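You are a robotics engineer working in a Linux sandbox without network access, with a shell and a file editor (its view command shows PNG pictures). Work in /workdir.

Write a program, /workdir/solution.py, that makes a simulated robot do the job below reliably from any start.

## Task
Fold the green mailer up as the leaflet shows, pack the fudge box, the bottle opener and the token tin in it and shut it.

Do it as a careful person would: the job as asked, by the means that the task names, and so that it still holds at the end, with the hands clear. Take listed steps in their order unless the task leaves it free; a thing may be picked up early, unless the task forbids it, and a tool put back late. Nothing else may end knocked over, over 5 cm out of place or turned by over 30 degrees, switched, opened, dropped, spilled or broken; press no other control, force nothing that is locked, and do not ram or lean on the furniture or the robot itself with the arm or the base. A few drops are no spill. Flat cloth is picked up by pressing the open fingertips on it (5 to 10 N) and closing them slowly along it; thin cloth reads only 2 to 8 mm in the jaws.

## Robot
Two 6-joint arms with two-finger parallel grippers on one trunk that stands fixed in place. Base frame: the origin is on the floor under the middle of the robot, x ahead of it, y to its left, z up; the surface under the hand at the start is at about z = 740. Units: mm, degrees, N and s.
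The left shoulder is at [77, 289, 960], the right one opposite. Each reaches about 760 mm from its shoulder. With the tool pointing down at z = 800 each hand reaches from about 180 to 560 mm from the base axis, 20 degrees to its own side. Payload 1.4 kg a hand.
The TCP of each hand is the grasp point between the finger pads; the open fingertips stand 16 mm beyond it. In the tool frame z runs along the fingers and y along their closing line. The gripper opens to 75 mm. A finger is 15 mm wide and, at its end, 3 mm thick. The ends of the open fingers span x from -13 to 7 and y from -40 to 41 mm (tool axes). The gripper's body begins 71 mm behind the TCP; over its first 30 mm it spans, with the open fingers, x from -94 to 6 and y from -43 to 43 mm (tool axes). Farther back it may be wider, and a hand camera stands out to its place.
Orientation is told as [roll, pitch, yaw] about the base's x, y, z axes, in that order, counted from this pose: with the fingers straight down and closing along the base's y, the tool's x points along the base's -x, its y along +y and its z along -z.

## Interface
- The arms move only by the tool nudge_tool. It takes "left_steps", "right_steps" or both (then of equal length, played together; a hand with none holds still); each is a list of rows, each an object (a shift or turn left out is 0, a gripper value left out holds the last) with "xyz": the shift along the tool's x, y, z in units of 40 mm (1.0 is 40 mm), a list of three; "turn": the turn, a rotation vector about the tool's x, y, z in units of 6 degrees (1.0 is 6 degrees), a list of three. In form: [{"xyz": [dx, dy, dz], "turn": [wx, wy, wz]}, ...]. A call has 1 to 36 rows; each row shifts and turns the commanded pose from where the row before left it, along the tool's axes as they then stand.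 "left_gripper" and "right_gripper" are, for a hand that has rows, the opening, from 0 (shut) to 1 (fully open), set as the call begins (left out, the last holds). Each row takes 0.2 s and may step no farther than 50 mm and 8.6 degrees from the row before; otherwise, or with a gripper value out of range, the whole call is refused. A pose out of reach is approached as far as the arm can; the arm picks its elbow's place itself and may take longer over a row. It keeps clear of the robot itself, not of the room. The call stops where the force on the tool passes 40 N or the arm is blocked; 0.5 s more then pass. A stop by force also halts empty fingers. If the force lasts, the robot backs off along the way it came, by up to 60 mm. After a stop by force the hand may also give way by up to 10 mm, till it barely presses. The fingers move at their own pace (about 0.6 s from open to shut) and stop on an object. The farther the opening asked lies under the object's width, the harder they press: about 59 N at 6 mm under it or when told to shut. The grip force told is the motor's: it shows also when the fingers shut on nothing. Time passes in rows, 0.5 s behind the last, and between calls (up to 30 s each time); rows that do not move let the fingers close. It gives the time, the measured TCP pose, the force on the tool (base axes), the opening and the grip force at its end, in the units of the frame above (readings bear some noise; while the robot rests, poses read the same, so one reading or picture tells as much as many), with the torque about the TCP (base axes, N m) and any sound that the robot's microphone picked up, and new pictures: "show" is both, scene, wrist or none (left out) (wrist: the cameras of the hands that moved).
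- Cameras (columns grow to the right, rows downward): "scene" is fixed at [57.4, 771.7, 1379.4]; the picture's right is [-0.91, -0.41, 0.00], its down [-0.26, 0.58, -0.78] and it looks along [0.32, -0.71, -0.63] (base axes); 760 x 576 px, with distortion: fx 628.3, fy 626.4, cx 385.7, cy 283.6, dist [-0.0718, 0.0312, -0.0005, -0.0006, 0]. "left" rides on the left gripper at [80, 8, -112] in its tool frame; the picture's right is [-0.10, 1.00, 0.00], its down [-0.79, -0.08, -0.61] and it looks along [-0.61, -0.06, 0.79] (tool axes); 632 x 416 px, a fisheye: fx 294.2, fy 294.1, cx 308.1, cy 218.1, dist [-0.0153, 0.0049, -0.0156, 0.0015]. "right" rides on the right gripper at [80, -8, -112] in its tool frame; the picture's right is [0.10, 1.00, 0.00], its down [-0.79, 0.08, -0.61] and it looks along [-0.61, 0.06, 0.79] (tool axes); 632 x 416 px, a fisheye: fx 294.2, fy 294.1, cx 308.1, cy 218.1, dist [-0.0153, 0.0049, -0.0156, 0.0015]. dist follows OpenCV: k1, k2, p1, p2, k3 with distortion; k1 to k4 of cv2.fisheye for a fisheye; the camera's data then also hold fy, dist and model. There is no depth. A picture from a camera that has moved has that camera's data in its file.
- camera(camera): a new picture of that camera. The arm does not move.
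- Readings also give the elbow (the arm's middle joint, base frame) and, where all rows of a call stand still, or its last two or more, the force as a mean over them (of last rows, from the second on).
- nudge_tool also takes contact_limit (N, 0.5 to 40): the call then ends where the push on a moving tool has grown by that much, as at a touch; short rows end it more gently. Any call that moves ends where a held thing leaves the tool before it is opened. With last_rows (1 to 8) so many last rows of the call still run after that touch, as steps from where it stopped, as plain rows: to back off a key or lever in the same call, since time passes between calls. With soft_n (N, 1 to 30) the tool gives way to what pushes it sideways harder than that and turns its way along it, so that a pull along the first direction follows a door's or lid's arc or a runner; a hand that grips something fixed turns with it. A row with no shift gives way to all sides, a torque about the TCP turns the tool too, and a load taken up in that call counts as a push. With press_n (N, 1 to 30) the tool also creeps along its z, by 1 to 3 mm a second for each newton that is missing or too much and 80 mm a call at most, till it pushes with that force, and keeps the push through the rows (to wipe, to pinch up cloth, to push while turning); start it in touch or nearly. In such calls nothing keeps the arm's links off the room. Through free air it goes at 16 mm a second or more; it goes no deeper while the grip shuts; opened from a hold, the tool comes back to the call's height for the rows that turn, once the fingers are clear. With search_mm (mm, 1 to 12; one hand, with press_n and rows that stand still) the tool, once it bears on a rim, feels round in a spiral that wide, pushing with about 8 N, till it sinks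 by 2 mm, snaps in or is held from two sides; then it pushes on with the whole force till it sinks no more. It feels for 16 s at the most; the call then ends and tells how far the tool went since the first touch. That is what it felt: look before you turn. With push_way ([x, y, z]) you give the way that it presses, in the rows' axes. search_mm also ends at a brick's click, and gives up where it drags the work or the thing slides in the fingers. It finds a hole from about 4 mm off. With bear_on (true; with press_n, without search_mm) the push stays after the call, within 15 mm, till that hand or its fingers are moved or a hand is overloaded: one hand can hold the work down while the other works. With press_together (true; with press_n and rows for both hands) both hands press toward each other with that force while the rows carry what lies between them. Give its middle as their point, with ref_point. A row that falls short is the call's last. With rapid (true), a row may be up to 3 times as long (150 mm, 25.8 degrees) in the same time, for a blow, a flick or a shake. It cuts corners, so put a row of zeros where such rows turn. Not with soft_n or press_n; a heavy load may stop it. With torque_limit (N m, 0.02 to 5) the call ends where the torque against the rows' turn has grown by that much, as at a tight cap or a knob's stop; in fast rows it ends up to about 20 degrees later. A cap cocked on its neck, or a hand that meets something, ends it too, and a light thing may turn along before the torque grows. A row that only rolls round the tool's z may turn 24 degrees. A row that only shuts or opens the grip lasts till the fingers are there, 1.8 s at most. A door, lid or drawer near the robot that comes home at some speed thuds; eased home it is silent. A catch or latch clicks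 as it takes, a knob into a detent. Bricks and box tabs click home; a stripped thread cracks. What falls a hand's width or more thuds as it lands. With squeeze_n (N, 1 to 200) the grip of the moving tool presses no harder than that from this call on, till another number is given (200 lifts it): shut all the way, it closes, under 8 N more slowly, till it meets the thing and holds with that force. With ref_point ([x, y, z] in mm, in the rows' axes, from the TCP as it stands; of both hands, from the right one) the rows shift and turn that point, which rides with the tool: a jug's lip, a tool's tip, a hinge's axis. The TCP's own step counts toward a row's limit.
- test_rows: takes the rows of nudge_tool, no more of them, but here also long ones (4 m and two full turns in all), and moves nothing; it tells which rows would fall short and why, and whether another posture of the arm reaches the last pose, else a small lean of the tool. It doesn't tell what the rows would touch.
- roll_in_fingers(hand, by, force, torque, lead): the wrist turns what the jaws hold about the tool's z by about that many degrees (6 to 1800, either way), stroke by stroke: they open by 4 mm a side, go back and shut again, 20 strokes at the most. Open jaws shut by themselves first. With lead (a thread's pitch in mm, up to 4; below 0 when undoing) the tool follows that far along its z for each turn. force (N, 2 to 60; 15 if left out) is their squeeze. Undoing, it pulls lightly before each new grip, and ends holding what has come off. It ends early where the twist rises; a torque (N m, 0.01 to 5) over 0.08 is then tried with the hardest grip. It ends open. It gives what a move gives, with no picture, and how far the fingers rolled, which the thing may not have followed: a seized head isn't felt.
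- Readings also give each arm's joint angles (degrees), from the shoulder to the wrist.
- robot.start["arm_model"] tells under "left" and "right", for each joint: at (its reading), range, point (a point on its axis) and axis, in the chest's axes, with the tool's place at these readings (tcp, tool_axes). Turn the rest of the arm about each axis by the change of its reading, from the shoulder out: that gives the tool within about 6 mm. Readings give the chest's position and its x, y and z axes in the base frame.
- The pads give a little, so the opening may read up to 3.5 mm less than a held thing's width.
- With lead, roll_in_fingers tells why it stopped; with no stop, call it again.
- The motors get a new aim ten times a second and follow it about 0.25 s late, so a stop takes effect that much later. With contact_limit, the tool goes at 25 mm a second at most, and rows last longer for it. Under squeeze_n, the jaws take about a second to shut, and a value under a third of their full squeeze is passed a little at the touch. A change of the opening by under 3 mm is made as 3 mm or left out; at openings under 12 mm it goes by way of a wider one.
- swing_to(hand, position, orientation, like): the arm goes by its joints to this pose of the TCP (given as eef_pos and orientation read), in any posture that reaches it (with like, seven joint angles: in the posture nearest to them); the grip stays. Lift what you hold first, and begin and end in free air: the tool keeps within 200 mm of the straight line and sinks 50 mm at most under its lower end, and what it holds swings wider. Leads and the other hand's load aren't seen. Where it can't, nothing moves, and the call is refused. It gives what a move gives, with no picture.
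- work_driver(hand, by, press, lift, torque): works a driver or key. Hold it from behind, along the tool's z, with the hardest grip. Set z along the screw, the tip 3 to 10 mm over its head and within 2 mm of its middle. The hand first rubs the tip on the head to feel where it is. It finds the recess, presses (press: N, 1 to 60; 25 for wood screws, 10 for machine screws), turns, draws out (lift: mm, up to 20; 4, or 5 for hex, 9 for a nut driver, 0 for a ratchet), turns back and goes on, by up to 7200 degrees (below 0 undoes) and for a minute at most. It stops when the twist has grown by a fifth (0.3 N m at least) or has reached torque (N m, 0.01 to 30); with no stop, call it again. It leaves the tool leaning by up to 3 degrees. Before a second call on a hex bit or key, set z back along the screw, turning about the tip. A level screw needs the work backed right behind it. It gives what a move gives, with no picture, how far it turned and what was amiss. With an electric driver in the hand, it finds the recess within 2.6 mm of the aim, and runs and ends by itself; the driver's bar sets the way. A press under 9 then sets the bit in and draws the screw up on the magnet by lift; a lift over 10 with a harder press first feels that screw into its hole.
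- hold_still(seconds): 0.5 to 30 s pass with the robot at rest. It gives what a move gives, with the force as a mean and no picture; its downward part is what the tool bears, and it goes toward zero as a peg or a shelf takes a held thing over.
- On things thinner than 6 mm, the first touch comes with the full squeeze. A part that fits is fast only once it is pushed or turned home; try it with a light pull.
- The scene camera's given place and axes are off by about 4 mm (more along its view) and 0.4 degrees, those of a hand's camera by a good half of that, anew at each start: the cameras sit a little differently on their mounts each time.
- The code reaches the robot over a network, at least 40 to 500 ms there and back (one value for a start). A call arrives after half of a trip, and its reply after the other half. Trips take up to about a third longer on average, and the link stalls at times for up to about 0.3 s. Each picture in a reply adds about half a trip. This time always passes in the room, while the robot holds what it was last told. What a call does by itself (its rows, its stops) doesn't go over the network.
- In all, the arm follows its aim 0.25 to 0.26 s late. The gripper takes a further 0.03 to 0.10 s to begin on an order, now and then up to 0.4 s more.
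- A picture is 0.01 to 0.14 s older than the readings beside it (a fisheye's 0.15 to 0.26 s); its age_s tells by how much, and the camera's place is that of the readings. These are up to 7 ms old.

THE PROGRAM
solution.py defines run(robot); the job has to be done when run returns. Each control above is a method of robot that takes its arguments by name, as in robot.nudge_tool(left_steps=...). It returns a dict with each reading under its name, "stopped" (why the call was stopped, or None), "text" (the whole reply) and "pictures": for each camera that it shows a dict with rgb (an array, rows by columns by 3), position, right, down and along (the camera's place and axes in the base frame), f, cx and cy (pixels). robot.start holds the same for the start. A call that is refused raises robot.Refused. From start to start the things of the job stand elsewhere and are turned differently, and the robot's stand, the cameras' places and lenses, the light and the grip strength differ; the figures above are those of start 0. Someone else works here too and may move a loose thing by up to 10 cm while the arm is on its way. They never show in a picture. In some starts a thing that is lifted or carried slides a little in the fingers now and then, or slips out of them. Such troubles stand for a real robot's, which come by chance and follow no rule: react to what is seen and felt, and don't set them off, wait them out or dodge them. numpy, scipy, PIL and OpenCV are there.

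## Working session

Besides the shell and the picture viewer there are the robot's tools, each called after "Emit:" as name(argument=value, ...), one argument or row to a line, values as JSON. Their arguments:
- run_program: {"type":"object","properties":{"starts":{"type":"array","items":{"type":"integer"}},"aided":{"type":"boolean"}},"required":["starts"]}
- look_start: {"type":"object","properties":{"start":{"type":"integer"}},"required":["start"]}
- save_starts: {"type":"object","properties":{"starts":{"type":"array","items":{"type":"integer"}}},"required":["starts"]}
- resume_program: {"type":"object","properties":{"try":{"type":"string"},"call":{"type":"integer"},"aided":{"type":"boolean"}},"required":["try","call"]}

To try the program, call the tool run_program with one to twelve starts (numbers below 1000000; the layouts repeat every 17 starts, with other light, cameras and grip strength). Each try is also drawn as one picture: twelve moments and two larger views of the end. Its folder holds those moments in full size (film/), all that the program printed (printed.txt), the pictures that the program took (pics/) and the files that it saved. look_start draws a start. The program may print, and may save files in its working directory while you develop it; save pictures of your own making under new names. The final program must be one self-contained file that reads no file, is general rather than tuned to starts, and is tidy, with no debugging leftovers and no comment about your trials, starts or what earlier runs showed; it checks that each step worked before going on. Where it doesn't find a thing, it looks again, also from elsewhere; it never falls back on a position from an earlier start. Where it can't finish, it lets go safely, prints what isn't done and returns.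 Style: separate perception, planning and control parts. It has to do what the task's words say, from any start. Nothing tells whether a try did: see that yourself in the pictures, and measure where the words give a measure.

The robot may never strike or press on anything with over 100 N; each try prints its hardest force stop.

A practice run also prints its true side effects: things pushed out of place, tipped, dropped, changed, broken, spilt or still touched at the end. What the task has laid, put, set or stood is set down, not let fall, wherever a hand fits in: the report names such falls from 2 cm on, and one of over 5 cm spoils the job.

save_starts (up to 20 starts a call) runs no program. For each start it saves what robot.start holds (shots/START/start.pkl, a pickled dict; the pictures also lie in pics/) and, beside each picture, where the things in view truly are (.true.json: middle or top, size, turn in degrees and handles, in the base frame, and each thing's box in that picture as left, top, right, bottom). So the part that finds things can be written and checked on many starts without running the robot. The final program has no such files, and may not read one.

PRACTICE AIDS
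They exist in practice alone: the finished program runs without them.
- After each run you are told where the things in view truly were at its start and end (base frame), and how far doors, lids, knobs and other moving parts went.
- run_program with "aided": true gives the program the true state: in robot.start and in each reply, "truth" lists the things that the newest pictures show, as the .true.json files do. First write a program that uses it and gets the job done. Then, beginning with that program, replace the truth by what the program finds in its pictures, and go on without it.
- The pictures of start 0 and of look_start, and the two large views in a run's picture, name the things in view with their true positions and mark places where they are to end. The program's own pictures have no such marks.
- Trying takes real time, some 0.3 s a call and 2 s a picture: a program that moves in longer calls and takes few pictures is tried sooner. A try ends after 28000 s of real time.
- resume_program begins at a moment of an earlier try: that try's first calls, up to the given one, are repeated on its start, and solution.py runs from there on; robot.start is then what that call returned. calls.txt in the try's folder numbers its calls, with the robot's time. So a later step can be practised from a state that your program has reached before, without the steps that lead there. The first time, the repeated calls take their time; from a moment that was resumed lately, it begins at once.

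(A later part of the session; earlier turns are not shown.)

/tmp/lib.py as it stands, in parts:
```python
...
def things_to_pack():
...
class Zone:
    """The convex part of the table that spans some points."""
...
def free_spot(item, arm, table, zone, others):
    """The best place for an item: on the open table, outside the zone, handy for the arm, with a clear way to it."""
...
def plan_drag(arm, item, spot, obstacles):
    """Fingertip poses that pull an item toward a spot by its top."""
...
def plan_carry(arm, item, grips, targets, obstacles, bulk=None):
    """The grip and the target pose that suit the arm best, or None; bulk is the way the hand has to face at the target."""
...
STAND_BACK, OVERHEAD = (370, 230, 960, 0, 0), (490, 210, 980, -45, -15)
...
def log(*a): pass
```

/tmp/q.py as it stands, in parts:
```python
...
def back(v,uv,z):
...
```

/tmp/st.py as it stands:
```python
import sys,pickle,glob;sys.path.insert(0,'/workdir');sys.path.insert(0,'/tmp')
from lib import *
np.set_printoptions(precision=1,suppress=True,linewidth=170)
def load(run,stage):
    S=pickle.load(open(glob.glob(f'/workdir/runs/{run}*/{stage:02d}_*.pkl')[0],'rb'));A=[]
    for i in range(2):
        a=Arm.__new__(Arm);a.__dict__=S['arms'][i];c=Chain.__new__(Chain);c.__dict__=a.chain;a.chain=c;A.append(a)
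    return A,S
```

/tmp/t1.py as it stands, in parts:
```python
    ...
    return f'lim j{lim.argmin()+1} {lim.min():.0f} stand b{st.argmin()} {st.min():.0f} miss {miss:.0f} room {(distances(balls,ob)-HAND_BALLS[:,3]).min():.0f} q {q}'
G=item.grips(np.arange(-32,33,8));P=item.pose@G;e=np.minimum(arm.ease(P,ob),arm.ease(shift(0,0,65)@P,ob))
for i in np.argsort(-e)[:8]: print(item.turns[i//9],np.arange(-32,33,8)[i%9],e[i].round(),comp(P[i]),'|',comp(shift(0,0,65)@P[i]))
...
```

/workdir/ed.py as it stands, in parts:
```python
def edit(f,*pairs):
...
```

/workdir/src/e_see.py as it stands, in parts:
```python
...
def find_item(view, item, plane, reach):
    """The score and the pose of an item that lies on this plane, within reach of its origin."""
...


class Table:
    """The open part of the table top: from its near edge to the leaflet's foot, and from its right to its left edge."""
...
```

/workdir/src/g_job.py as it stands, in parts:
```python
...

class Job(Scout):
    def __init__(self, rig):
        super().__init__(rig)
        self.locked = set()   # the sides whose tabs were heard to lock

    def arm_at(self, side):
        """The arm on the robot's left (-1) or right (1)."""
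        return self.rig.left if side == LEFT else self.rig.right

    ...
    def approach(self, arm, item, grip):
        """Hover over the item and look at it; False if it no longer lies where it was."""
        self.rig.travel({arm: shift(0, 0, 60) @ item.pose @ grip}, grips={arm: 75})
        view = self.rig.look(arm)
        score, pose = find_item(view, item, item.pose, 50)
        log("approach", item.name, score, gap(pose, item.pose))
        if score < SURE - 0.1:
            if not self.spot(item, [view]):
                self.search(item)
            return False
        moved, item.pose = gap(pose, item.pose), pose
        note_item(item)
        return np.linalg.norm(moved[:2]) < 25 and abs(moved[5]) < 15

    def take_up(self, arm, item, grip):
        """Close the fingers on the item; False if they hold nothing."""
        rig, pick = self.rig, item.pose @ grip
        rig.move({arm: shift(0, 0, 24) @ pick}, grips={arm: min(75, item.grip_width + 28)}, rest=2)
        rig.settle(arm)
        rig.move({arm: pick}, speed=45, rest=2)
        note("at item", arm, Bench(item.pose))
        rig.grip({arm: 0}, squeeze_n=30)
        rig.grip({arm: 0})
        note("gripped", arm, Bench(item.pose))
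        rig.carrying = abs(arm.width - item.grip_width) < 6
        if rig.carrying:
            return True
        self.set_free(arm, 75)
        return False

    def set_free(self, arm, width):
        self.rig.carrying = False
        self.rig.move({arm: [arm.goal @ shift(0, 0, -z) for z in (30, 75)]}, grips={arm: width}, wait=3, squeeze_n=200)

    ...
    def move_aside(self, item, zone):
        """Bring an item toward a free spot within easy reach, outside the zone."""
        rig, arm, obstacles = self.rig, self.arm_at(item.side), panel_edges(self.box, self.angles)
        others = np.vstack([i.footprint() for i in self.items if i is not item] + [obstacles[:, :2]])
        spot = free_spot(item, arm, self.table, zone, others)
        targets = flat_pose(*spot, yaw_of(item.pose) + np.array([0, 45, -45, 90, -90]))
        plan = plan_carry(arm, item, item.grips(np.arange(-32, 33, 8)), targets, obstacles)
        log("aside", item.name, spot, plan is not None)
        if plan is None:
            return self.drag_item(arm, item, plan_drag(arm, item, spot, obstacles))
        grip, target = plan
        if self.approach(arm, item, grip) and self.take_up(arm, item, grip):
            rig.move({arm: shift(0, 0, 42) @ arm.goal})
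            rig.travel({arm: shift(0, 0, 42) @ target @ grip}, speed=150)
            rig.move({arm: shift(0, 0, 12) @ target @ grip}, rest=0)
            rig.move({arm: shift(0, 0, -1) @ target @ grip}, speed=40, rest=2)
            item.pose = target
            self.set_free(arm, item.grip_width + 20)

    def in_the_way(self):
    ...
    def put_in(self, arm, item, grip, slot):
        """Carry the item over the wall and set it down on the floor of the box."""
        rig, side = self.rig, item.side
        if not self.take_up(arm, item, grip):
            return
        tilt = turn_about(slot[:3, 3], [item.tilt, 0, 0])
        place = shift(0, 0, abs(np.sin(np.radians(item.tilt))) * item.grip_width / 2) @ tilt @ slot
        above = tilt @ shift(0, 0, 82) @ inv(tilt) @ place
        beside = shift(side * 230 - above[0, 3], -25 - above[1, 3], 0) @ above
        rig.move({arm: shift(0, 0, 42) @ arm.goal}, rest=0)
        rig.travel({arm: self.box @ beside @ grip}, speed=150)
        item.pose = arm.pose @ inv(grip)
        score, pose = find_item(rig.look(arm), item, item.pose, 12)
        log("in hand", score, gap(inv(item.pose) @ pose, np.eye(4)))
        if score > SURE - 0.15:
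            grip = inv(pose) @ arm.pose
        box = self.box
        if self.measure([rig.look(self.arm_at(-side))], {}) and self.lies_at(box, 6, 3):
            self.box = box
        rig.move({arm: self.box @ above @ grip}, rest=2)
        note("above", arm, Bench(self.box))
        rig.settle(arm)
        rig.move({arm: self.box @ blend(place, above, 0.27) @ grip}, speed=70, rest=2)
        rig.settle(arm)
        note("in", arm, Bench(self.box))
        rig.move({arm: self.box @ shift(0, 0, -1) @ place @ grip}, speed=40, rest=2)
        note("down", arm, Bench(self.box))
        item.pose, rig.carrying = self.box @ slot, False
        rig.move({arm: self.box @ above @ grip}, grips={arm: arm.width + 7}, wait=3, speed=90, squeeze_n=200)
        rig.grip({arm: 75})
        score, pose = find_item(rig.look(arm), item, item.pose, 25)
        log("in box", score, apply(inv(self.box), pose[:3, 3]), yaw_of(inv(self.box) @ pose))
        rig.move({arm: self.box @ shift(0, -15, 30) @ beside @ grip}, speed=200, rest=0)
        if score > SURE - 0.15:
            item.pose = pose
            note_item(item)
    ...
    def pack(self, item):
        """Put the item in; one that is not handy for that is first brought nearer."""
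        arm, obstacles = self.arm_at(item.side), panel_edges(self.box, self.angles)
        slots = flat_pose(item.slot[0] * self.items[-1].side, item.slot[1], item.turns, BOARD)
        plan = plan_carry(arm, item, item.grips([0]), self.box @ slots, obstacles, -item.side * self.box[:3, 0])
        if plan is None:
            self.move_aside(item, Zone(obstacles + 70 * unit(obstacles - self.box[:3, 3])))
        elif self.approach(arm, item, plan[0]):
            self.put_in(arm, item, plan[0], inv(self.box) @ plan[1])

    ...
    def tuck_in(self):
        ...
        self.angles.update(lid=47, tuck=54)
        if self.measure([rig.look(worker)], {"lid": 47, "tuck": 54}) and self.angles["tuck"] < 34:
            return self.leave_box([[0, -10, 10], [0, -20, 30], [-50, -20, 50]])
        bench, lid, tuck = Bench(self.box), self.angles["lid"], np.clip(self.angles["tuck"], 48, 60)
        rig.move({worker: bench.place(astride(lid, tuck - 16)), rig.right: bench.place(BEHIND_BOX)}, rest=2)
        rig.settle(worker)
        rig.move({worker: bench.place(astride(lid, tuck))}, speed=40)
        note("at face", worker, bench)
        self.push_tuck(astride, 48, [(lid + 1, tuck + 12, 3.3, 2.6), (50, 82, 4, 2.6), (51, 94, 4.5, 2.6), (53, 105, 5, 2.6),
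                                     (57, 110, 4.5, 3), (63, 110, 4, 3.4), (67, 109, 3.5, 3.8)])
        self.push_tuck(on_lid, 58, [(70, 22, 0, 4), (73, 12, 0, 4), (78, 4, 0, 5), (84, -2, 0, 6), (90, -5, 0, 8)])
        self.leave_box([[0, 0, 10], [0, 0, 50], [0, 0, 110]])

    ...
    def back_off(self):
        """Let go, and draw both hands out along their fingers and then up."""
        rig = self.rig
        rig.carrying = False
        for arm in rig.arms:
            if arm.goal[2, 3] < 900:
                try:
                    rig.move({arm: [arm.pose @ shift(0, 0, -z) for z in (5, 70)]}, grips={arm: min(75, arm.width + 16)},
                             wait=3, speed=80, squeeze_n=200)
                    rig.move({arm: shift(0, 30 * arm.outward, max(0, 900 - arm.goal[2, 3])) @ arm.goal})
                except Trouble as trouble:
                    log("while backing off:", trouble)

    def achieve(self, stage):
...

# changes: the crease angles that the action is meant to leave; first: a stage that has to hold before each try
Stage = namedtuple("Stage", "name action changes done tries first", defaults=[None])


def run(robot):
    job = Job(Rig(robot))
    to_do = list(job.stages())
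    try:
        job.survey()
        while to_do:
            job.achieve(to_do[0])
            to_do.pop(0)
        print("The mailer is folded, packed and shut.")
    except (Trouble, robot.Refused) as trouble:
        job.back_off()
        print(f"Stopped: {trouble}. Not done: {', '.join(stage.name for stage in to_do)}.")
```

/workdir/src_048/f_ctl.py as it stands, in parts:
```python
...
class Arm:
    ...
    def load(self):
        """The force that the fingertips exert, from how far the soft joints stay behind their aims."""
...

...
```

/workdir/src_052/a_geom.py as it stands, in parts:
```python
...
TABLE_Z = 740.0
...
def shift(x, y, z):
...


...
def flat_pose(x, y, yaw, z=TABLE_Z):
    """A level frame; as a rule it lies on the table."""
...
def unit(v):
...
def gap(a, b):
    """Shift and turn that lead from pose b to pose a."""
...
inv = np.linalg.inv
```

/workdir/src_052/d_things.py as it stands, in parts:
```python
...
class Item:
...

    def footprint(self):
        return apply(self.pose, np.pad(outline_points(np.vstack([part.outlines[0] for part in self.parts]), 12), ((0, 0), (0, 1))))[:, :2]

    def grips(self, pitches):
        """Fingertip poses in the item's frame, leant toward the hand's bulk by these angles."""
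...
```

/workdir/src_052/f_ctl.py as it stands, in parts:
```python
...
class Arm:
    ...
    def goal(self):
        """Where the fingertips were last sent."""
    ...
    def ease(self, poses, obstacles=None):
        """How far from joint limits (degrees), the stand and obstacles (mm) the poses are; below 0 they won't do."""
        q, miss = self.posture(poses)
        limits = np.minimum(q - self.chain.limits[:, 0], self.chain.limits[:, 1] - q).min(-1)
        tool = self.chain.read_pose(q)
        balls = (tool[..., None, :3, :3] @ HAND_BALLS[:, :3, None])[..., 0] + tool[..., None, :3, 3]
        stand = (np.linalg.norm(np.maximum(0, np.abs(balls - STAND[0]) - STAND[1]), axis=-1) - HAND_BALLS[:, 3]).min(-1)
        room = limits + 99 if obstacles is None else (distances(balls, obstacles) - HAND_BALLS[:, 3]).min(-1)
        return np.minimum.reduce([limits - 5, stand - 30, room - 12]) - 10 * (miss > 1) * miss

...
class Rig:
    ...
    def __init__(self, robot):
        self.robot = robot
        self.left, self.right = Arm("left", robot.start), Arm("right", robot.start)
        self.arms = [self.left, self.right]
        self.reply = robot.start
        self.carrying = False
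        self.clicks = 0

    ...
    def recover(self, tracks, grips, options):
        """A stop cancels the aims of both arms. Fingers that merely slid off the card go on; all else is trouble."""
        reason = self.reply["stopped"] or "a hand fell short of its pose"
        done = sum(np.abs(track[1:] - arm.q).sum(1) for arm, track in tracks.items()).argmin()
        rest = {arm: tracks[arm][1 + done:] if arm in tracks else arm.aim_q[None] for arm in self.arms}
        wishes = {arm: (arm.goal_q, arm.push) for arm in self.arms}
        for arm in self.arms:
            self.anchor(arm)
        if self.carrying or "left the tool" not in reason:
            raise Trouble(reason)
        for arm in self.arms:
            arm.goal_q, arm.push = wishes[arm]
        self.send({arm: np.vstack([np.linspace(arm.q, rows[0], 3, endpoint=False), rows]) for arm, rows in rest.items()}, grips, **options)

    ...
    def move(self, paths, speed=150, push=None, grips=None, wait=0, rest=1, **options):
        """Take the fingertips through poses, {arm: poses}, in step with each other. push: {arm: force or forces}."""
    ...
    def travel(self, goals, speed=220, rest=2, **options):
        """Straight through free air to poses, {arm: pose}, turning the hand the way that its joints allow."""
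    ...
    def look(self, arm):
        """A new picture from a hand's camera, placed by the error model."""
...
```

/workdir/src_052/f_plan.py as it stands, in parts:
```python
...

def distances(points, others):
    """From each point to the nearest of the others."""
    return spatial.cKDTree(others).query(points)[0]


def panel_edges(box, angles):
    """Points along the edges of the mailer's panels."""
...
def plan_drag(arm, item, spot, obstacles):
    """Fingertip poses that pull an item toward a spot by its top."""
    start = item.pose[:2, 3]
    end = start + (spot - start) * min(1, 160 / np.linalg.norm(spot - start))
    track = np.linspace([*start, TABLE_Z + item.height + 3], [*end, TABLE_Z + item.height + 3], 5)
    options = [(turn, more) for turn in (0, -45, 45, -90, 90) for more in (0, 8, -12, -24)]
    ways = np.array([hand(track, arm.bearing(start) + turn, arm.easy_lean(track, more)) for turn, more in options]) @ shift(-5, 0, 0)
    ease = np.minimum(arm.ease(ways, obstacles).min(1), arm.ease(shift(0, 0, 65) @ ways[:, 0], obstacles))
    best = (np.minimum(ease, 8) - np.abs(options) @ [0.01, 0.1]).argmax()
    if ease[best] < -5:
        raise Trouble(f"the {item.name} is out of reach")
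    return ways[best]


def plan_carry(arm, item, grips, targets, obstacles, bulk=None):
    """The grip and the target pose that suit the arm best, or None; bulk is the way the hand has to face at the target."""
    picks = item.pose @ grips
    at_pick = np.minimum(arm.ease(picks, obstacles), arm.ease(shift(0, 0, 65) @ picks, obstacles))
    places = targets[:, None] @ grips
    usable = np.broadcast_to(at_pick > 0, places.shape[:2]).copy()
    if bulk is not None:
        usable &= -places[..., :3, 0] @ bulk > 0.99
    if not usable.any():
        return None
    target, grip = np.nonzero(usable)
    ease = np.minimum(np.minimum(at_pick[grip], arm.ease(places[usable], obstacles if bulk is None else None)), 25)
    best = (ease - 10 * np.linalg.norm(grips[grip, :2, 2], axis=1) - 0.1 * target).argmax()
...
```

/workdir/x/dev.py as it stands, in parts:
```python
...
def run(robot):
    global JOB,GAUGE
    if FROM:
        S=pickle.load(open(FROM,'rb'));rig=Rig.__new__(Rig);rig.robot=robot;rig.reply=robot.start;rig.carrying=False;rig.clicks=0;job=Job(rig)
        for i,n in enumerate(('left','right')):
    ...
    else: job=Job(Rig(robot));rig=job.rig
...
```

```bash
cd /workdir && python3 - <<'E'
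from ed import *
edit('src/f_plan.py',
('for more in (0, 8, -12, -24)]','for more in (0, 8, -12, -24, -38)]'),
('arm.ease(shift(0, 0, 65) @ ways[:, 0], obstacles))','arm.ease(ways[:, 0] @ HOVER, obstacles))'),
('at_pick = np.minimum(arm.ease(picks, obstacles), arm.ease(shift(0, 0, 65) @ picks, obstacles))',
 'at_pick = arm.ease(np.array([picks @ HOVER, picks, shift(0, 0, CARRY_HEIGHT) @ picks]), obstacles).min(0)'),
('''def distances(points, others):''','''HOVER = shift(0, 0, -60)   # where a hand waits before it goes for a thing
CARRY_HEIGHT = 42


def distances(points, others):'''))
edit('src/g_job.py',
('self.rig.travel({arm: shift(0, 0, 60) @ item.pose @ grip}, grips={arm: 75})','self.rig.travel({arm: item.pose @ grip @ HOVER}, grips={arm: 75})'),
('rig.move({arm: shift(0, 0, 24) @ pick}, grips','rig.move({arm: pick @ shift(0, 0, -24)}, grips'),
('''        rig.carrying = abs(arm.width - item.grip_width) < 6
        if rig.carrying:
            return True
        self.set_free(arm, 75)
        return False

    def set_free(self, arm, width):
        self.rig.carrying = False
''','''        if not item.fills(arm.width):
            self.set_free(arm, 75)
            return False
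        rig.load = Load(arm, item, grip)
        rig.move({arm: shift(0, 0, CARRY_HEIGHT) @ arm.goal}, speed=80)
        return True

    def set_down(self, target, height=CARRY_HEIGHT):
        """Carry the load to a place on the table and let go of it there."""
        rig, (arm, item, grip) = self.rig, self.rig.load
        rig.travel({arm: shift(0, 0, height) @ target @ grip}, speed=150)
        rig.move({arm: shift(0, 0, 12) @ target @ grip}, speed=100, rest=0)
        rig.move({arm: shift(0, 0, -1) @ target @ grip}, speed=40, rest=2)
        item.pose = target
        self.set_free(arm, item.grip_width + 20)

    def set_free(self, arm, width):
        self.rig.load = None
'''),
('item.grips(np.arange(-32, 33, 8))','item.grips(np.arange(-32, 41, 8))'),
('''            rig.move({arm: shift(0, 0, 42) @ arm.goal})
            rig.travel({arm: shift(0, 0, 42) @ target @ grip}, speed=150)
            rig.move({arm: shift(0, 0, 12) @ target @ grip}, rest=0)
            rig.move({arm: shift(0, 0, -1) @ target @ grip}, speed=40, rest=2)
            item.pose = target
            self.set_free(arm, item.grip_width + 20)
''','''            self.set_down(target)
'''),
('''        rig, arm, obstacles = self.rig, self.arm_at(item.side), panel_edges(self.box, self.angles)
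        others''','''        arm, obstacles = self.arm_at(item.side), panel_edges(self.box, self.angles)
        others'''),
('''        rig.move({arm: shift(0, 0, 42) @ arm.goal}, rest=0)
        rig.travel({arm: self.box @ beside @ grip}, speed=150)
        item.pose = arm.pose @ inv(grip)
        score, pose = find_item(rig.look(arm), item, item.pose, 12)
        log("in hand", score, gap(inv(item.pose) @ pose, np.eye(4)))
''','''        rig.travel({arm: self.box @ beside @ grip}, speed=150)
        score, pose = find_item(rig.look(arm), item, arm.pose @ inv(grip), 12)
        log("in hand", score, gap(grip @ inv(arm.pose) @ pose, np.eye(4)))
'''),
('item.pose, rig.carrying = self.box @ slot, False','item.pose, rig.load = self.box @ slot, None'),
('''        """Let go, and draw both hands out along their fingers and then up."""
        rig = self.rig
        rig.carrying = False
        for arm in rig.arms:
            if arm.goal[2, 3] < 900:
                try:
                    rig.move({arm: [arm.pose @ shift(0, 0, -z) for z in (5, 70)]}, grips={arm: min(75, arm.width + 16)},
                             wait=3, speed=80, squeeze_n=200)
                    rig.move({arm: shift(0, 30 * arm.outward, max(0, 900 - arm.goal[2, 3])) @ arm.goal})
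                except Trouble as trouble:
                    log("while backing off:", trouble)
''','''        """Put back what is carried, let go, and draw both hands out along their fingers and then up."""
        rig = self.rig
        for _ in range(3):
            if rig.load and rig.load.item.fills(rig.load.arm.width):
                arm, item, grip = rig.load
                with suppress(Trouble):
                    rig.move({arm: arm.goal @ shift(0, 0, min(0, arm.goal[2, 3] - TABLE_Z - 100))}, speed=60)
                    self.set_down(item.pose, 90)
        rig.load = None
        for arm in rig.arms:
            if arm.goal[2, 3] < 900:
                with suppress(Trouble):
                    rig.move({arm: [arm.pose @ shift(0, 0, -z) for z in (5, 70)]}, grips={arm: min(75, arm.width + 16)},
                             wait=3, speed=80, squeeze_n=200)
                    rig.move({arm: shift(0, 30 * arm.outward, max(0, 900 - arm.goal[2, 3])) @ arm.goal})
'''),
('''(50, 82, 4, 2.6), (51, 94, 4.5, 2.6), (53, 105, 5, 2.6),
                                     (57, 110, 4.5, 3), (63, 110, 4, 3.4), (67, 109, 3.5, 3.8)])''',
'''(50, 82, 4, 2.6), (51, 95, 4.5, 2.6), (52, 108, 5, 2.6),
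                                     (55, 114, 5, 3), (62, 114, 4.5, 3.4), (67, 111, 3.7, 3.8)])'''),
('''class Job(Scout):''','''Load = namedtuple("Load", "arm item grip")
# changes: the crease angles that the action is meant to leave; first: a stage that has to hold before each try
Stage = namedtuple("Stage", "name action changes done tries first", defaults=[None])


class Job(Scout):'''),
('''# changes: the crease angles that the action is meant to leave; first: a stage that has to hold before each try
Stage = namedtuple("Stage", "name action changes done tries first", defaults=[None])


def run(''','''def run('''))
edit('src/d_things.py',('''    def footprint(self):''','''    def fills(self, opening):
        """Whether fingers that stand this wide may be holding it."""
        return abs(opening - self.grip_width) < 6

    def footprint(self):'''))
edit('src/f_ctl.py',('self.carrying = False','self.load = None   # what is being carried'),('if self.carrying or','if self.load or'))
edit('x/dev.py',('rig.carrying=False','rig.load=None'))
E
head -22 src/a_geom.py; grep -n "carrying" src/* x/*
```

```text
from collections import namedtuple
from functools import partial

import numpy as np
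import cv2
from scipy import ndimage, spatial
from scipy.spatial.transform import Rotation

# ======================================================================
# Geometry: poses are 4 x 4 matrices, lengths in mm, angles in degrees
# ======================================================================

DOWN = np.diag([-1.0, 1.0, -1.0])
UP = np.array([0.0, 0, 1])
TABLE_Z = 740.0


def rot(vector):
    """Rotation matrices from rotation vectors."""
    v = np.radians(np.asarray(vector, float))
    return Rotation.from_rotvec(v.reshape(-1, 3)).as_matrix().reshape(v.shape[:-1] + (3, 3))
```

```bash
cd /workdir && sed -i 's/^from functools import partial/from contextlib import suppress\nfrom functools import partial/' src/a_geom.py && ./mk -16 0 99 free nodry && cat > /tmp/t2.py <<'E'
import sys;sys.path.insert(0,'/tmp');sys.path.insert(0,'/workdir')
from st import *
(L,R),S=load('053_start85',13);items=things_to_pack();T=Table.__new__(Table);T.__dict__=S['table']
ob=panel_edges(S['job']['box'],S['job']['angles']);zone=Zone(ob+70*unit(ob-S['job']['box'][:3,3]))
for k,yaws in ((2,[0]),(1,[0,45,90,135,180,270]),(0,[0,45,90,135])):
  item=items[k]
  for x in (165,180,195,215,240):
    row=[]
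    for y in (-220,-330,-440):
      s=''
      for yaw in yaws:
        sg=-1 if k==0 else 1;arm=L if k==0 else R
        item.pose=flat_pose(x,sg*y,yaw);spot=free_spot(item,arm,T,zone,ob[:,:2])
        p=plan_carry(arm,item,item.grips(np.arange(-32,41,8)),flat_pose(*spot,yaw+np.array([0,45,-45,90,-90])),ob)
        if p: s+='G'
        else:
            try: w=plan_drag(arm,item,spot,ob);e=min(arm.ease(w,ob).min(),arm.ease(w[:1]@HOVER,ob)[0]);s+='d' if e>0 else '?'
            except Trouble: s+='-'
      row.append(s)
    print(item.name,x,row)
E
python3 /tmp/t2.py
```

```text
token tin 165 ['-', 'd', 'd']
token tin 180 ['-', 'd', 'd']
token tin 195 ['G', 'G', 'G']
token tin 215 ['G', 'G', 'G']
token tin 240 ['G', 'G', 'G']
bottle opener 165 ['------', 'dddddd', 'dddddd']
bottle opener 180 ['???GG?', 'ddddGd', 'dddGGd']
bottle opener 195 ['GddGGd', 'GddGGd', 'GGGGGG']
bottle opener 215 ['GGdGGd', 'GGdGGd', 'GGGGGG']
bottle opener 240 ['GGGGGG', 'GGGGGG', 'GGGGGG']
fudge box 165 ['G???', 'dddd', 'dddd']
fudge box 180 ['GG?G', 'GGdd', 'GGGd']
fudge box 195 ['GGdG', 'GGdG', 'GGGG']
fudge box 215 ['GGdG', 'GGdG', 'GGGG']
fudge box 240 ['GGGG', 'GGGG', 'GGGG']
```

```bash
cd /workdir && sed -i "s/^ob=.*/&;item.pose=flat_pose(178,-220,0)/; s/np.arange(-32,33,8)/np.arange(-32,41,8)/g; s/i\/\/9/i\/\/10/; s/i%9/i%10/; s/shift(0,0,65)/shift(0,0,42)/g; /^w=plan_drag/d" /tmp/t1.py && python3 /tmp/t1.py; cat >> /tmp/t1.py <<'E'
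item.pose=flat_pose(178,-220,0);print(free_spot(item,arm,type('T',(Table,),dict(S['table'],__init__=lambda s:None))(),Zone(ob+70*unit(ob-S['job']['box'][:3,3])),ob[:,:2]))
for yaw in(0,45,-45,90,-90):
    print(yaw,arm.ease(flat_pose(338,-228,yaw)@G[np.argsort(-e)[:8]],ob))
E
python3 /tmp/t1.py | tail -6
```

```text
[ 194. -226.  740.] [-0.   0.   0.4  4.5 -0.6 -2.1  7.2  1.8 -4.6 -0.3 -0.9 -0.  -0.3 -1.3 -1.   0.1 -0.3 -0.2  0.   0.   0.3  0.2]
340 40 -3.0 lim j4 45 stand b4 27 miss 0 room 121 q [  7.  42. 128.  43.  73.  23.] | lim j4 36 stand b0 42 miss 0 room 125 q [  7.  33. 128.  52.  73.  23.]
320 40 -3.0 lim j3 39 stand b4 27 miss 0 room 156 q [ -4.  39. 136.  36.  68.  31.] | lim j3 39 stand b0 34 miss 0 room 159 q [ -4.  29. 136.  45.  68.  31.]
0 40 -4.0 lim j4 40 stand b4 26 miss 0 room 92 q [ 17.  44. 122.  48.  79.  15.] | lim j4 32 stand b0 44 miss 0 room 99 q [ 17.  36. 123.  56.  79.  15.]
20 40 -6.0 lim j4 37 stand b4 24 miss 0 room 56 q [ 28.  46. 119.  51.  85.   8.] | lim j4 30 stand b0 39 miss 0 room 77 q [ 27.  38. 120.  58.  85.   8.]
40 40 -8.0 lim j4 37 stand b4 22 miss 0 room 52 q [ 38.  46. 119.  51.  91.   0.] | lim j4 29 stand b0 29 miss 0 room 73 q [ 38.  38. 119.  59.  91.   0.]
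320 32 -8.0 lim j3 33 stand b4 22 miss 0 room 153 q [ -1.  31. 142.  30.  71.  36.] | lim j3 34 stand b0 33 miss 0 room 160 q [ -1.  21. 141.  41.  71.  36.]
340 32 -10.0 lim j3 40 stand b4 20 miss 0 room 122 q [  8.  34. 135.  36.  75.  27.] | lim j3 41 stand b0 40 miss 0 room 129 q [  8.  25. 134.  46.  75.  27.]
0 32 -11.0 lim j3 46 stand b4 19 miss 0 room 98 q [ 18.  37. 129.  41.  80.  17.] | lim j4 38 stand b0 41 miss 0 room 107 q [ 18.  28. 129.  50.  80.  17.]
[ 338. -216.]
0 [ 10.  20.   5. -17. -18.  29.  20.  16.]
45 [-26.   4.  -7. -16. -28.  15. -10.   3.]
-45 [37. 46. 23. 12.  6. 41. 44. 31.]
90 [-17.  -7. -20.  -4.   4.  -1. -20. -19.]
-90 [ 17. -39.  41.  41.  26. -50.  13.  35.]
```

```bash
cd /workdir && sed -i 's/stand - 30, room/stand - 26, room/' src/f_ctl.py && ./mk -16 0 99 free nodry && cat dryall && (./dryall 0 7 2>&1 | grep -E "^##|done|fail|Error|Trace|stand|leaflet|table" | cut -c1-200)
```

```text
#!/bin/bash
export OMP_NUM_THREADS=1
printf "%s\n" "$@" | xargs -P2 -I{} sh -c 'python3 dry.py {} > /tmp/d{}.txt 2>&1'
for n in "$@"; do echo "## $n $(grep -E '^(aside|TROUBLE)' /tmp/dry$n/log.txt | sed 's/aside //;s/\.0//g;s/True//;s/False/DRAG/;s/ box//;s/bottle //;s/token //' | tr '\n' ';' | cut -c1-260) turns $(( $(grep -c '^spot \[' /tmp/dry$n/log.txt) / 2 ))"; grep -v "^done" /tmp/d$n.txt | cut -c1-170 | awk -v f=/tmp/seen$$ 'BEGIN{while((getline l<f)>0)s[l]=1} {k=$0; gsub(/[-0-9]+/,"",k); if(!(k in s)||$0~/stand|leaflet|fail|: -?[0-9]+ [a-z0-9]+-/){print; print k>>f}}'; done
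## 0 fudge [338, 480] ;opener [458, -420] ;tin [338, -228] ; turns 2
back_box:move({right: stand, left: start}, speed=40) => right lid:finger=1 | left tuck:finger=9
## 7 tin [422, -384] ;fudge [422, 492] ;opener [470, -264] DRAG; turns 1
back_box:move({right: stand, left: start}, speed=40) => right lid:finger=1 | left tuck:finger=9
```

```bash
cd /workdir && head -3 /tmp/d0.txt /tmp/d7.txt | cut -c1-200
```

```text
==> /tmp/d0.txt <==
done 955
dry ok 431 calls 955 s
put_in:move({arm: box @ above @ grip}, grips={arm: arm. => left lid:finger=7

==> /tmp/d7.txt <==
done 934
dry ok 417 calls 934 s
turn_square:move({arm: way}, speed=120, rest=2) => right ('wing', -1):cam=1
```

Emit:
run_program(
  starts=[102,91,92,93],
  aided=true,
)

```text
start 102: the program ran to its end; ended at 1059 s after 593 calls; force stops 0; side effects: none; picture: runs/054_start102/film.png
truly, at the start (base frame, mm): green mailer middle [362.0, 49.0, 741.0], turned 65.0 degrees; fudge box middle [244.0, 335.0, 748.0], turned -111.0 degrees; green mailer inside top [359.0, 50.0, 743.0], turned 65.0 degrees; bottle opener middle [499.0, -297.0, 748.0], turned -38.0 degrees; token tin middle [206.0, -227.0, 748.0], turned -25.0 degrees; green mailer back wall middle [281.0, 88.0, 741.0], turned to -0.0 degrees (shut 90.0, open 0.0); green mailer right back ear middle [334.0, 196.0, 741.0], turned to 0.0 degrees (shut 90.0, open 0.0); green mailer lid middle [200.0, 126.0, 741.0], turned to -0.0 degrees (shut 90.0, open 0.0); green mailer right outer wall middle [418.0, 166.0, 741.0], turned to -0.0 degrees (shut 90.0, open 0.0); green mailer right lid wing middle [247.0, 226.0, 741.0], turned to 0.0 degrees (shut 90.0, open 0.0); green mailer right wall top middle [433.0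, 198.0, 741.0], turned to 0.0 degrees (shut 90.0, open 0.0); green mailer left inner wall middle [277.0, -131.0, 741.0], turned to 0.0 degrees (shut 90.0, open 0.0); green mailer left wall top middle [292.0, -100.0, 741.0], turned to 0.0 degrees (shut 90.0, open 0.0); green mailer left back ear middle [230.0, -22.0, 741.0], turned to 0.0 degrees (shut 90.0, open 0.0); green mailer right inner wall middle [448.0, 229.0, 741.0], turned to 0.0 degrees (shut 90.0, open 0.0); green mailer front wall middle [444.0, 10.0, 741.0], turned to 0.0 degrees (shut 90.0, open 0.0)
truly, at the end (base frame, mm): green mailer middle [432.0, 0.0, 741.0], turned -89.0 degrees; fudge box middle [458.0, 32.0, 751.0], turned 93.0 degrees; green mailer inside top [436.0, 0.0, 743.0], turned -89.0 degrees; bottle opener middle [410.0, 17.0, 751.0], turned 95.0 degrees; token tin middle [206.0, -227.0, 748.0], turned -25.0 degrees; green mailer left lid wing middle [493.0, 112.0, 862.0], turned to 0.2 degrees (shut 90.0, open 0.0); green mailer right lid wing middle [497.0, -109.0, 863.0], turned to 0.1 degrees (shut 90.0, open 0.0); green mailer left wall top middle [430.0, 95.0, 804.0], turned to 93.7 degrees (shut 90.0, open 0.0); green mailer right wall top middle [434.0, -95.0, 804.0], turned to 93.5 degrees (shut 90.0, open 0.0); green mailer left outer wall middle [430.0, 99.0, 773.0], turned to 89.6 degrees (shut 90.0, open 0.0); green mailer right outer wall middle [434.0, -98.0, 773.0], turned to 89.6 degrees (shut 90.0, open 0.0); green mailer left inner wall middle [430.0, 91.0, 773.0], turned to 85.6 degrees (shut 90.0, open 0.0); green mailer right inner wall middle [434.0, -91.0, 773.0], turned to 85.8 degrees (shut 90.0, open 0.0); green mailer tuck flap middle [494.0, 1.0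, 946.0], turned to 14.4 degrees (shut 90.0, open 0.0); green mailer lid middle [495.0, 1.0, 862.0], turned to -3.0 degrees (shut 90.0, open 0.0); green mailer front wall middle [372.0, -1.0, 773.0], turned to 88.9 degrees (shut 90.0, open 0.0)
truly, parts that move: green mailer back wall turns from 90 (shut) to 0 (open) degrees: -0 at the start, -0.1 to 160.5 on the way, 89.4 at the end; green mailer right back ear turns from 90 (shut) to 0 (open) degrees: 0 at the start, -76.1 to 147.3 on the way, 89.5 at the end; green mailer lid turns from 90 (shut) to 0 (open) degrees: -0 at the start, -26.4 to 40 on the way, -3 at the end; green mailer right outer wall turns from 90 (shut) to 0 (open) degrees: -0 at the start, -0 to 90.4 on the way, 89.6 at the end; green mailer right lid wing turns from 90 (shut) to 0 (open) degrees: 0 at the start, -0.3 to 0.1 on the way, 0.1 at the end; green mailer right wall top turns from 90 (shut) to 0 (open) degrees: 0 at the start, 0 to 98.9 on the way, 93.5 at the end; green mailer left inner wall turns from 90 (shut) to 0 (open) degrees: 0 at the start, -0.2 to 111.9 on the way, 85.6 at the end; green mailer left wall top turns from 90 (shut) to 0 (open) degrees: 0 at the start, -0.3 to 99.7 on the way, 93.7 at the end
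failed 13 pack the token tin it did not work to pack the token tin

start 91: the program ran to its end; ended at 1008 s after 591 calls; force stops 0; side effects: none; picture: runs/054_start91/film.png
truly, at the start (base frame, mm): green mailer middle [432.0, 162.0, 741.0], turned -70.0 degrees; fudge box middle [340.0, 460.0, 748.0], turned -114.0 degrees; green mailer inside top [436.0, 164.0, 743.0], turned -70.0 degrees; bottle opener middle [330.0, -302.0, 748.0], turned 149.0 degrees; token tin middle [610.0, -87.0, 748.0], turned -169.0 degrees; green mailer left front ear middle [307.0, 246.0, 741.0], turned to -0.0 degrees (shut 90.0, open 0.0); green mailer front wall middle [347.0, 132.0, 741.0], turned to 0.0 degrees (shut 90.0, open 0.0); green mailer left outer wall middle [388.0, 285.0, 741.0], turned to -0.0 degrees (shut 90.0, open 0.0); green mailer left wall top middle [377.0, 317.0, 741.0], turned to 0.0 degrees (shut 90.0, open 0.0); green mailer left inner wall middle [365.0, 350.0, 741.0], turned to 0.0 degrees (shut 90.0, open 0.0); green mailer left back ear middle [475.0, 306.0, 741.0], turned to 0.0 degrees (shut 90.0, open 0.0); green mailer back wall middle [518.0, 193.0, 741.0], turned to -0.0 degrees (shut 90.0, open 0.0); green mailer right front ear middle [389.0, 18.0, 741.0], turned to -0.0 degrees (shut 90.0, open 0.0); green mailer right outer wall middle [476.0, 40.0, 741.0], turned to -0.0 degrees (shut 90.0, open 0.0); green mailer right wall top middle [488.0, 7.0, 741.0], turned to 0.0 degrees (shut 90.0, open 0.0); green mailer right back ear middle [557.0, 78.0, 741.0], turned to 0.0 degrees (shut 90.0, open 0.0)
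truly, at the end (base frame, mm): green mailer left wall top middle [437.0, 104.0, 804.0], turned to 93.4 degrees (shut 90.0, open 0.0); green mailer right wall top middle [429.0, -86.0, 804.0], turned to 93.3 degrees (shut 90.0, open 0.0); green mailer left outer wall middle [438.0, 108.0, 773.0], turned to 89.6 degrees (shut 90.0, open 0.0); green mailer left lid wing middle [438.0, 97.0, 779.0], turned to 89.0 degrees (shut 90.0, open 0.0); green mailer left inner wall middle [437.0, 101.0, 773.0], turned to 86.0 degrees (shut 90.0, open 0.0); green mailer right outer wall middle [429.0, -89.0, 773.0], turned to 89.6 degrees (shut 90.0, open 0.0); green mailer right lid wing middle [430.0, -78.0, 779.0], turned to 89.0 degrees (shut 90.0, open 0.0); green mailer right inner wall middle [429.0, -82.0, 773.0], turned to 86.0 degrees (shut 90.0, open 0.0); green mailer lid middle [434.0, 9.0, 802.0], turned to 91.4 degrees (shut 90.0, open 0.0); green mailer front wall middle [374.0, 12.0, 773.0], turned to 89.3 degrees (shut 90.0, open 0.0); green mailer tuck flap middle [377.0, 12.0, 772.0], turned to 88.2 degrees (shut 90.0, open 0.0); green mailer back wall middle [491.0, 7.0, 773.0], turned to 90.9 degrees (shut 90.0, open 0.0)
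truly, parts that move: green mailer left front ear turns from 90 (shut) to 0 (open) degrees: -0 at the start, -58.4 to 148.6 on the way, 89.5 at the end; green mailer front wall turns from 90 (shut) to 0 (open) degrees: 0 at the start, 0 to 157.9 on the way, 89.3 at the end; green mailer left outer wall turns from 90 (shut) to 0 (open) degrees: -0 at the start, -0 to 90.4 on the way, 89.6 at the end; green mailer left wall top turns from 90 (shut) to 0 (open) degrees: 0 at the start, -0.3 to 99.7 on the way, 93.4 at the end; green mailer left inner wall turns from 90 (shut) to 0 (open) degrees: 0 at the start, -0.2 to 112.7 on the way, 86 at the end; green mailer left back ear turns from 90 (shut) to 0 (open) degrees: 0 at the start, -73.6 to 146.7 on the way, 89.5 at the end; green mailer back wall turns from 90 (shut) to 0 (open) degrees: -0 at the start, -0.3 to 159.8 on the way, 90.9 at the end; green mailer right front ear turns from 90 (shut) to 0 (open) degrees: -0 at the start, -58.4 to 144.5 on the way, 89.5 at the end
done 1007

start 92: the program ran to its end; ended at 998 s after 626 calls; force stops 1, the hardest at 40 N; side effects: none; picture: runs/054_start92/film.png
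truly, at the start (base frame, mm): green mailer middle [503.0, -48.0, 741.0], turned 42.0 degrees; fudge box middle [526.0, 233.0, 748.0], turned -97.0 degrees; green mailer inside top [501.0, -45.0, 743.0], turned 42.0 degrees; bottle opener middle [704.0, -279.0, 748.0], turned 90.0 degrees; token tin middle [425.0, -353.0, 748.0], turned -107.0 degrees; green mailer tuck flap middle [325.0, 148.0, 741.0], turned to -0.0 degrees (shut 90.0, open 0.0); green mailer lid middle [383.0, 84.0, 741.0], turned to -0.0 degrees (shut 90.0, open 0.0); green mailer left lid wing middle [300.0, 11.0, 741.0], turned to 0.0 degrees (shut 90.0, open 0.0); green mailer back wall middle [442.0, 19.0, 741.0], turned to -0.0 degrees (shut 90.0, open 0.0); green mailer left back ear middle [354.0, -64.0, 741.0], turned to 0.0 degrees (shut 90.0, open 0.0); green mailer right lid wing middle [464.0, 159.0, 741.0], turned to 0.0 degrees (shut 90.0, open 0.0); green mailer right back ear middle [533.0, 99.0, 741.0], turned to 0.0 degrees (shut 90.0, open 0.0); green mailer left outer wall middle [407.0, -136.0, 741.0], turned to -0.0 degrees (shut 90.0, open 0.0); green mailer left wall top middle [381.0, -159.0, 741.0], turned to 0.0 degrees (shut 90.0, open 0.0); green mailer left inner wall middle [356.0, -182.0, 741.0], turned to 0.0 degrees (shut 90.0, open 0.0); green mailer right outer wall middle [599.0, 39.0, 741.0], turned to -0.0 degrees (shut 90.0, open 0.0)
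truly, at the end (base frame, mm): green mailer left wall top middle [435.0, 106.0, 804.0], turned to 93.6 degrees (shut 90.0, open 0.0); green mailer right wall top middle [422.0, -84.0, 804.0], turned to 93.6 degrees (shut 90.0, open 0.0); green mailer left outer wall middle [436.0, 109.0, 773.0], turned to 89.6 degrees (shut 90.0, open 0.0); green mailer left lid wing middle [436.0, 98.0, 779.0], turned to 89.0 degrees (shut 90.0, open 0.0); green mailer left inner wall middle [435.0, 102.0, 773.0], turned to 85.7 degrees (shut 90.0, open 0.0); green mailer right outer wall middle [422.0, -88.0, 773.0], turned to 89.6 degrees (shut 90.0, open 0.0); green mailer right lid wing middle [423.0, -77.0, 779.0], turned to 89.0 degrees (shut 90.0, open 0.0); green mailer right inner wall middle [422.0, -80.0, 773.0], turned to 85.7 degrees (shut 90.0, open 0.0); green mailer lid middle [429.0, 11.0, 802.0], turned to 91.3 degrees (shut 90.0, open 0.0); green mailer front wall middle [369.0, 15.0, 773.0], turned to 89.4 degrees (shut 90.0, open 0.0); green mailer tuck flap middle [372.0, 15.0, 772.0], turned to 88.2 degrees (shut 90.0, open 0.0); green mailer back wall middle [487.0, 7.0, 773.0], turned to 91.0 degrees (shut 90.0, open 0.0)
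truly, parts that move: green mailer tuck flap turns from 90 (shut) to 0 (open) degrees: -0 at the start, -3.1 to 112.9 on the way, 88.2 at the end; green mailer lid turns from 90 (shut) to 0 (open) degrees: -0 at the start, -26.8 to 91.4 on the way, 91.3 at the end; green mailer left lid wing turns from 90 (shut) to 0 (open) degrees: 0 at the start, -15.6 to 93.6 on the way, 89 at the end; green mailer back wall turns from 90 (shut) to 0 (open) degrees: -0 at the start, -0.1 to 160.6 on the way, 91 at the end; green mailer left back ear turns from 90 (shut) to 0 (open) degrees: 0 at the start, -76.1 to 144.7 on the way, 89.5 at the end; green mailer right lid wing turns from 90 (shut) to 0 (open) degrees: 0 at the start, -24.4 to 95.7 on the way, 89 at the end; green mailer right back ear turns from 90 (shut) to 0 (open) degrees: 0 at the start, -76.1 to 147.1 on the way, 89.5 at the end; green mailer left outer wall turns from 90 (shut) to 0 (open) degrees: -0 at the start, -0.1 to 90.4 on the way, 89.6 at the end
done 998

start 93: the program ran to its end; ended at 1108 s after 576 calls; force stops 1, the hardest at 40 N; side effects: none; picture: runs/054_start93/film.png
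truly, at the start (base frame, mm): green mailer middle [345.0, 14.0, 741.0], turned 34.0 degrees; fudge box middle [379.0, 346.0, 748.0], turned -140.0 degrees; green mailer inside top [343.0, 17.0, 743.0], turned 34.0 degrees; bottle opener middle [462.0, -395.0, 748.0], turned -26.0 degrees; token tin middle [408.0, -217.0, 748.0], turned -125.0 degrees; green mailer back wall middle [294.0, 89.0, 741.0], turned to -0.0 degrees (shut 90.0, open 0.0); green mailer right back ear middle [395.0, 156.0, 741.0], turned to 0.0 degrees (shut 90.0, open 0.0); green mailer lid middle [244.0, 162.0, 741.0], turned to -0.0 degrees (shut 90.0, open 0.0); green mailer right outer wall middle [452.0, 87.0, 741.0], turned to -0.0 degrees (shut 90.0, open 0.0); green mailer right lid wing middle [335.0, 225.0, 741.0], turned to 0.0 degrees (shut 90.0, open 0.0); green mailer left back ear middle [195.0, 19.0, 741.0], turned to 0.0 degrees (shut 90.0, open 0.0); green mailer right wall top middle [481.0, 107.0, 741.0], turned to 0.0 degrees (shut 90.0, open 0.0); green mailer front wall middle [396.0, -61.0, 741.0], turned to 0.0 degrees (shut 90.0, open 0.0); green mailer left outer wall middle [237.0, -59.0, 741.0], turned to -0.0 degrees (shut 90.0, open 0.0); green mailer left lid wing middle [152.0, 101.0, 741.0], turned to 0.0 degrees (shut 90.0, open 0.0); green mailer right front ear middle [495.0, 8.0, 741.0], turned to -0.0 degrees (shut 90.0, open 0.0)
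truly, at the end (base frame, mm): green mailer left wall top middle [450.0, 95.0, 804.0], turned to 93.4 degrees (shut 90.0, open 0.0); green mailer right wall top middle [437.0, -95.0, 804.0], turned to 93.6 degrees (shut 90.0, open 0.0); green mailer left outer wall middle [450.0, 99.0, 773.0], turned to 89.6 degrees (shut 90.0, open 0.0); green mailer left lid wing middle [450.0, 88.0, 779.0], turned to 89.0 degrees (shut 90.0, open 0.0); green mailer left inner wall middle [450.0, 92.0, 773.0], turned to 86.0 degrees (shut 90.0, open 0.0); green mailer right outer wall middle [437.0, -98.0, 773.0], turned to 89.6 degrees (shut 90.0, open 0.0); green mailer right lid wing middle [438.0, -87.0, 779.0], turned to 89.0 degrees (shut 90.0, open 0.0); green mailer right inner wall middle [437.0, -91.0, 773.0], turned to 85.8 degrees (shut 90.0, open 0.0); green mailer lid middle [444.0, 0.0, 802.0], turned to 91.2 degrees (shut 90.0, open 0.0); green mailer front wall middle [384.0, 5.0, 773.0], turned to 89.3 degrees (shut 90.0, open 0.0); green mailer tuck flap middle [387.0, 4.0, 772.0], turned to 88.3 degrees (shut 90.0, open 0.0); green mailer back wall middle [502.0, -4.0, 773.0], turned to 91.1 degrees (shut 90.0, open 0.0); leaflet middle [735.0, 2.0, 873.0], turned -91.0 degrees
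truly, parts that move: green mailer back wall turns from 90 (shut) to 0 (open) degrees: -0 at the start, -0.2 to 160.6 on the way, 91.1 at the end; green mailer right back ear turns from 90 (shut) to 0 (open) degrees: 0 at the start, -76.5 to 147.4 on the way, 89.5 at the end; green mailer lid turns from 90 (shut) to 0 (open) degrees: -0 at the start, -26 to 91.5 on the way, 91.2 at the end; green mailer right outer wall turns from 90 (shut) to 0 (open) degrees: -0 at the start, -0.2 to 90.4 on the way, 89.6 at the end; green mailer right lid wing turns from 90 (shut) to 0 (open) degrees: 0 at the start, -24.5 to 96 on the way, 89 at the end; green mailer left back ear turns from 90 (shut) to 0 (open) degrees: 0 at the start, -76.5 to 147.5 on the way, 89.5 at the end; green mailer right wall top turns from 90 (shut) to 0 (open) degrees: 0 at the start, -0.1 to 99.1 on the way, 93.6 at the end; green mailer front wall turns from 90 (shut) to 0 (open) degrees: 0 at the start, 0 to 161.8 on the way, 89.3 at the end
done 1107
```

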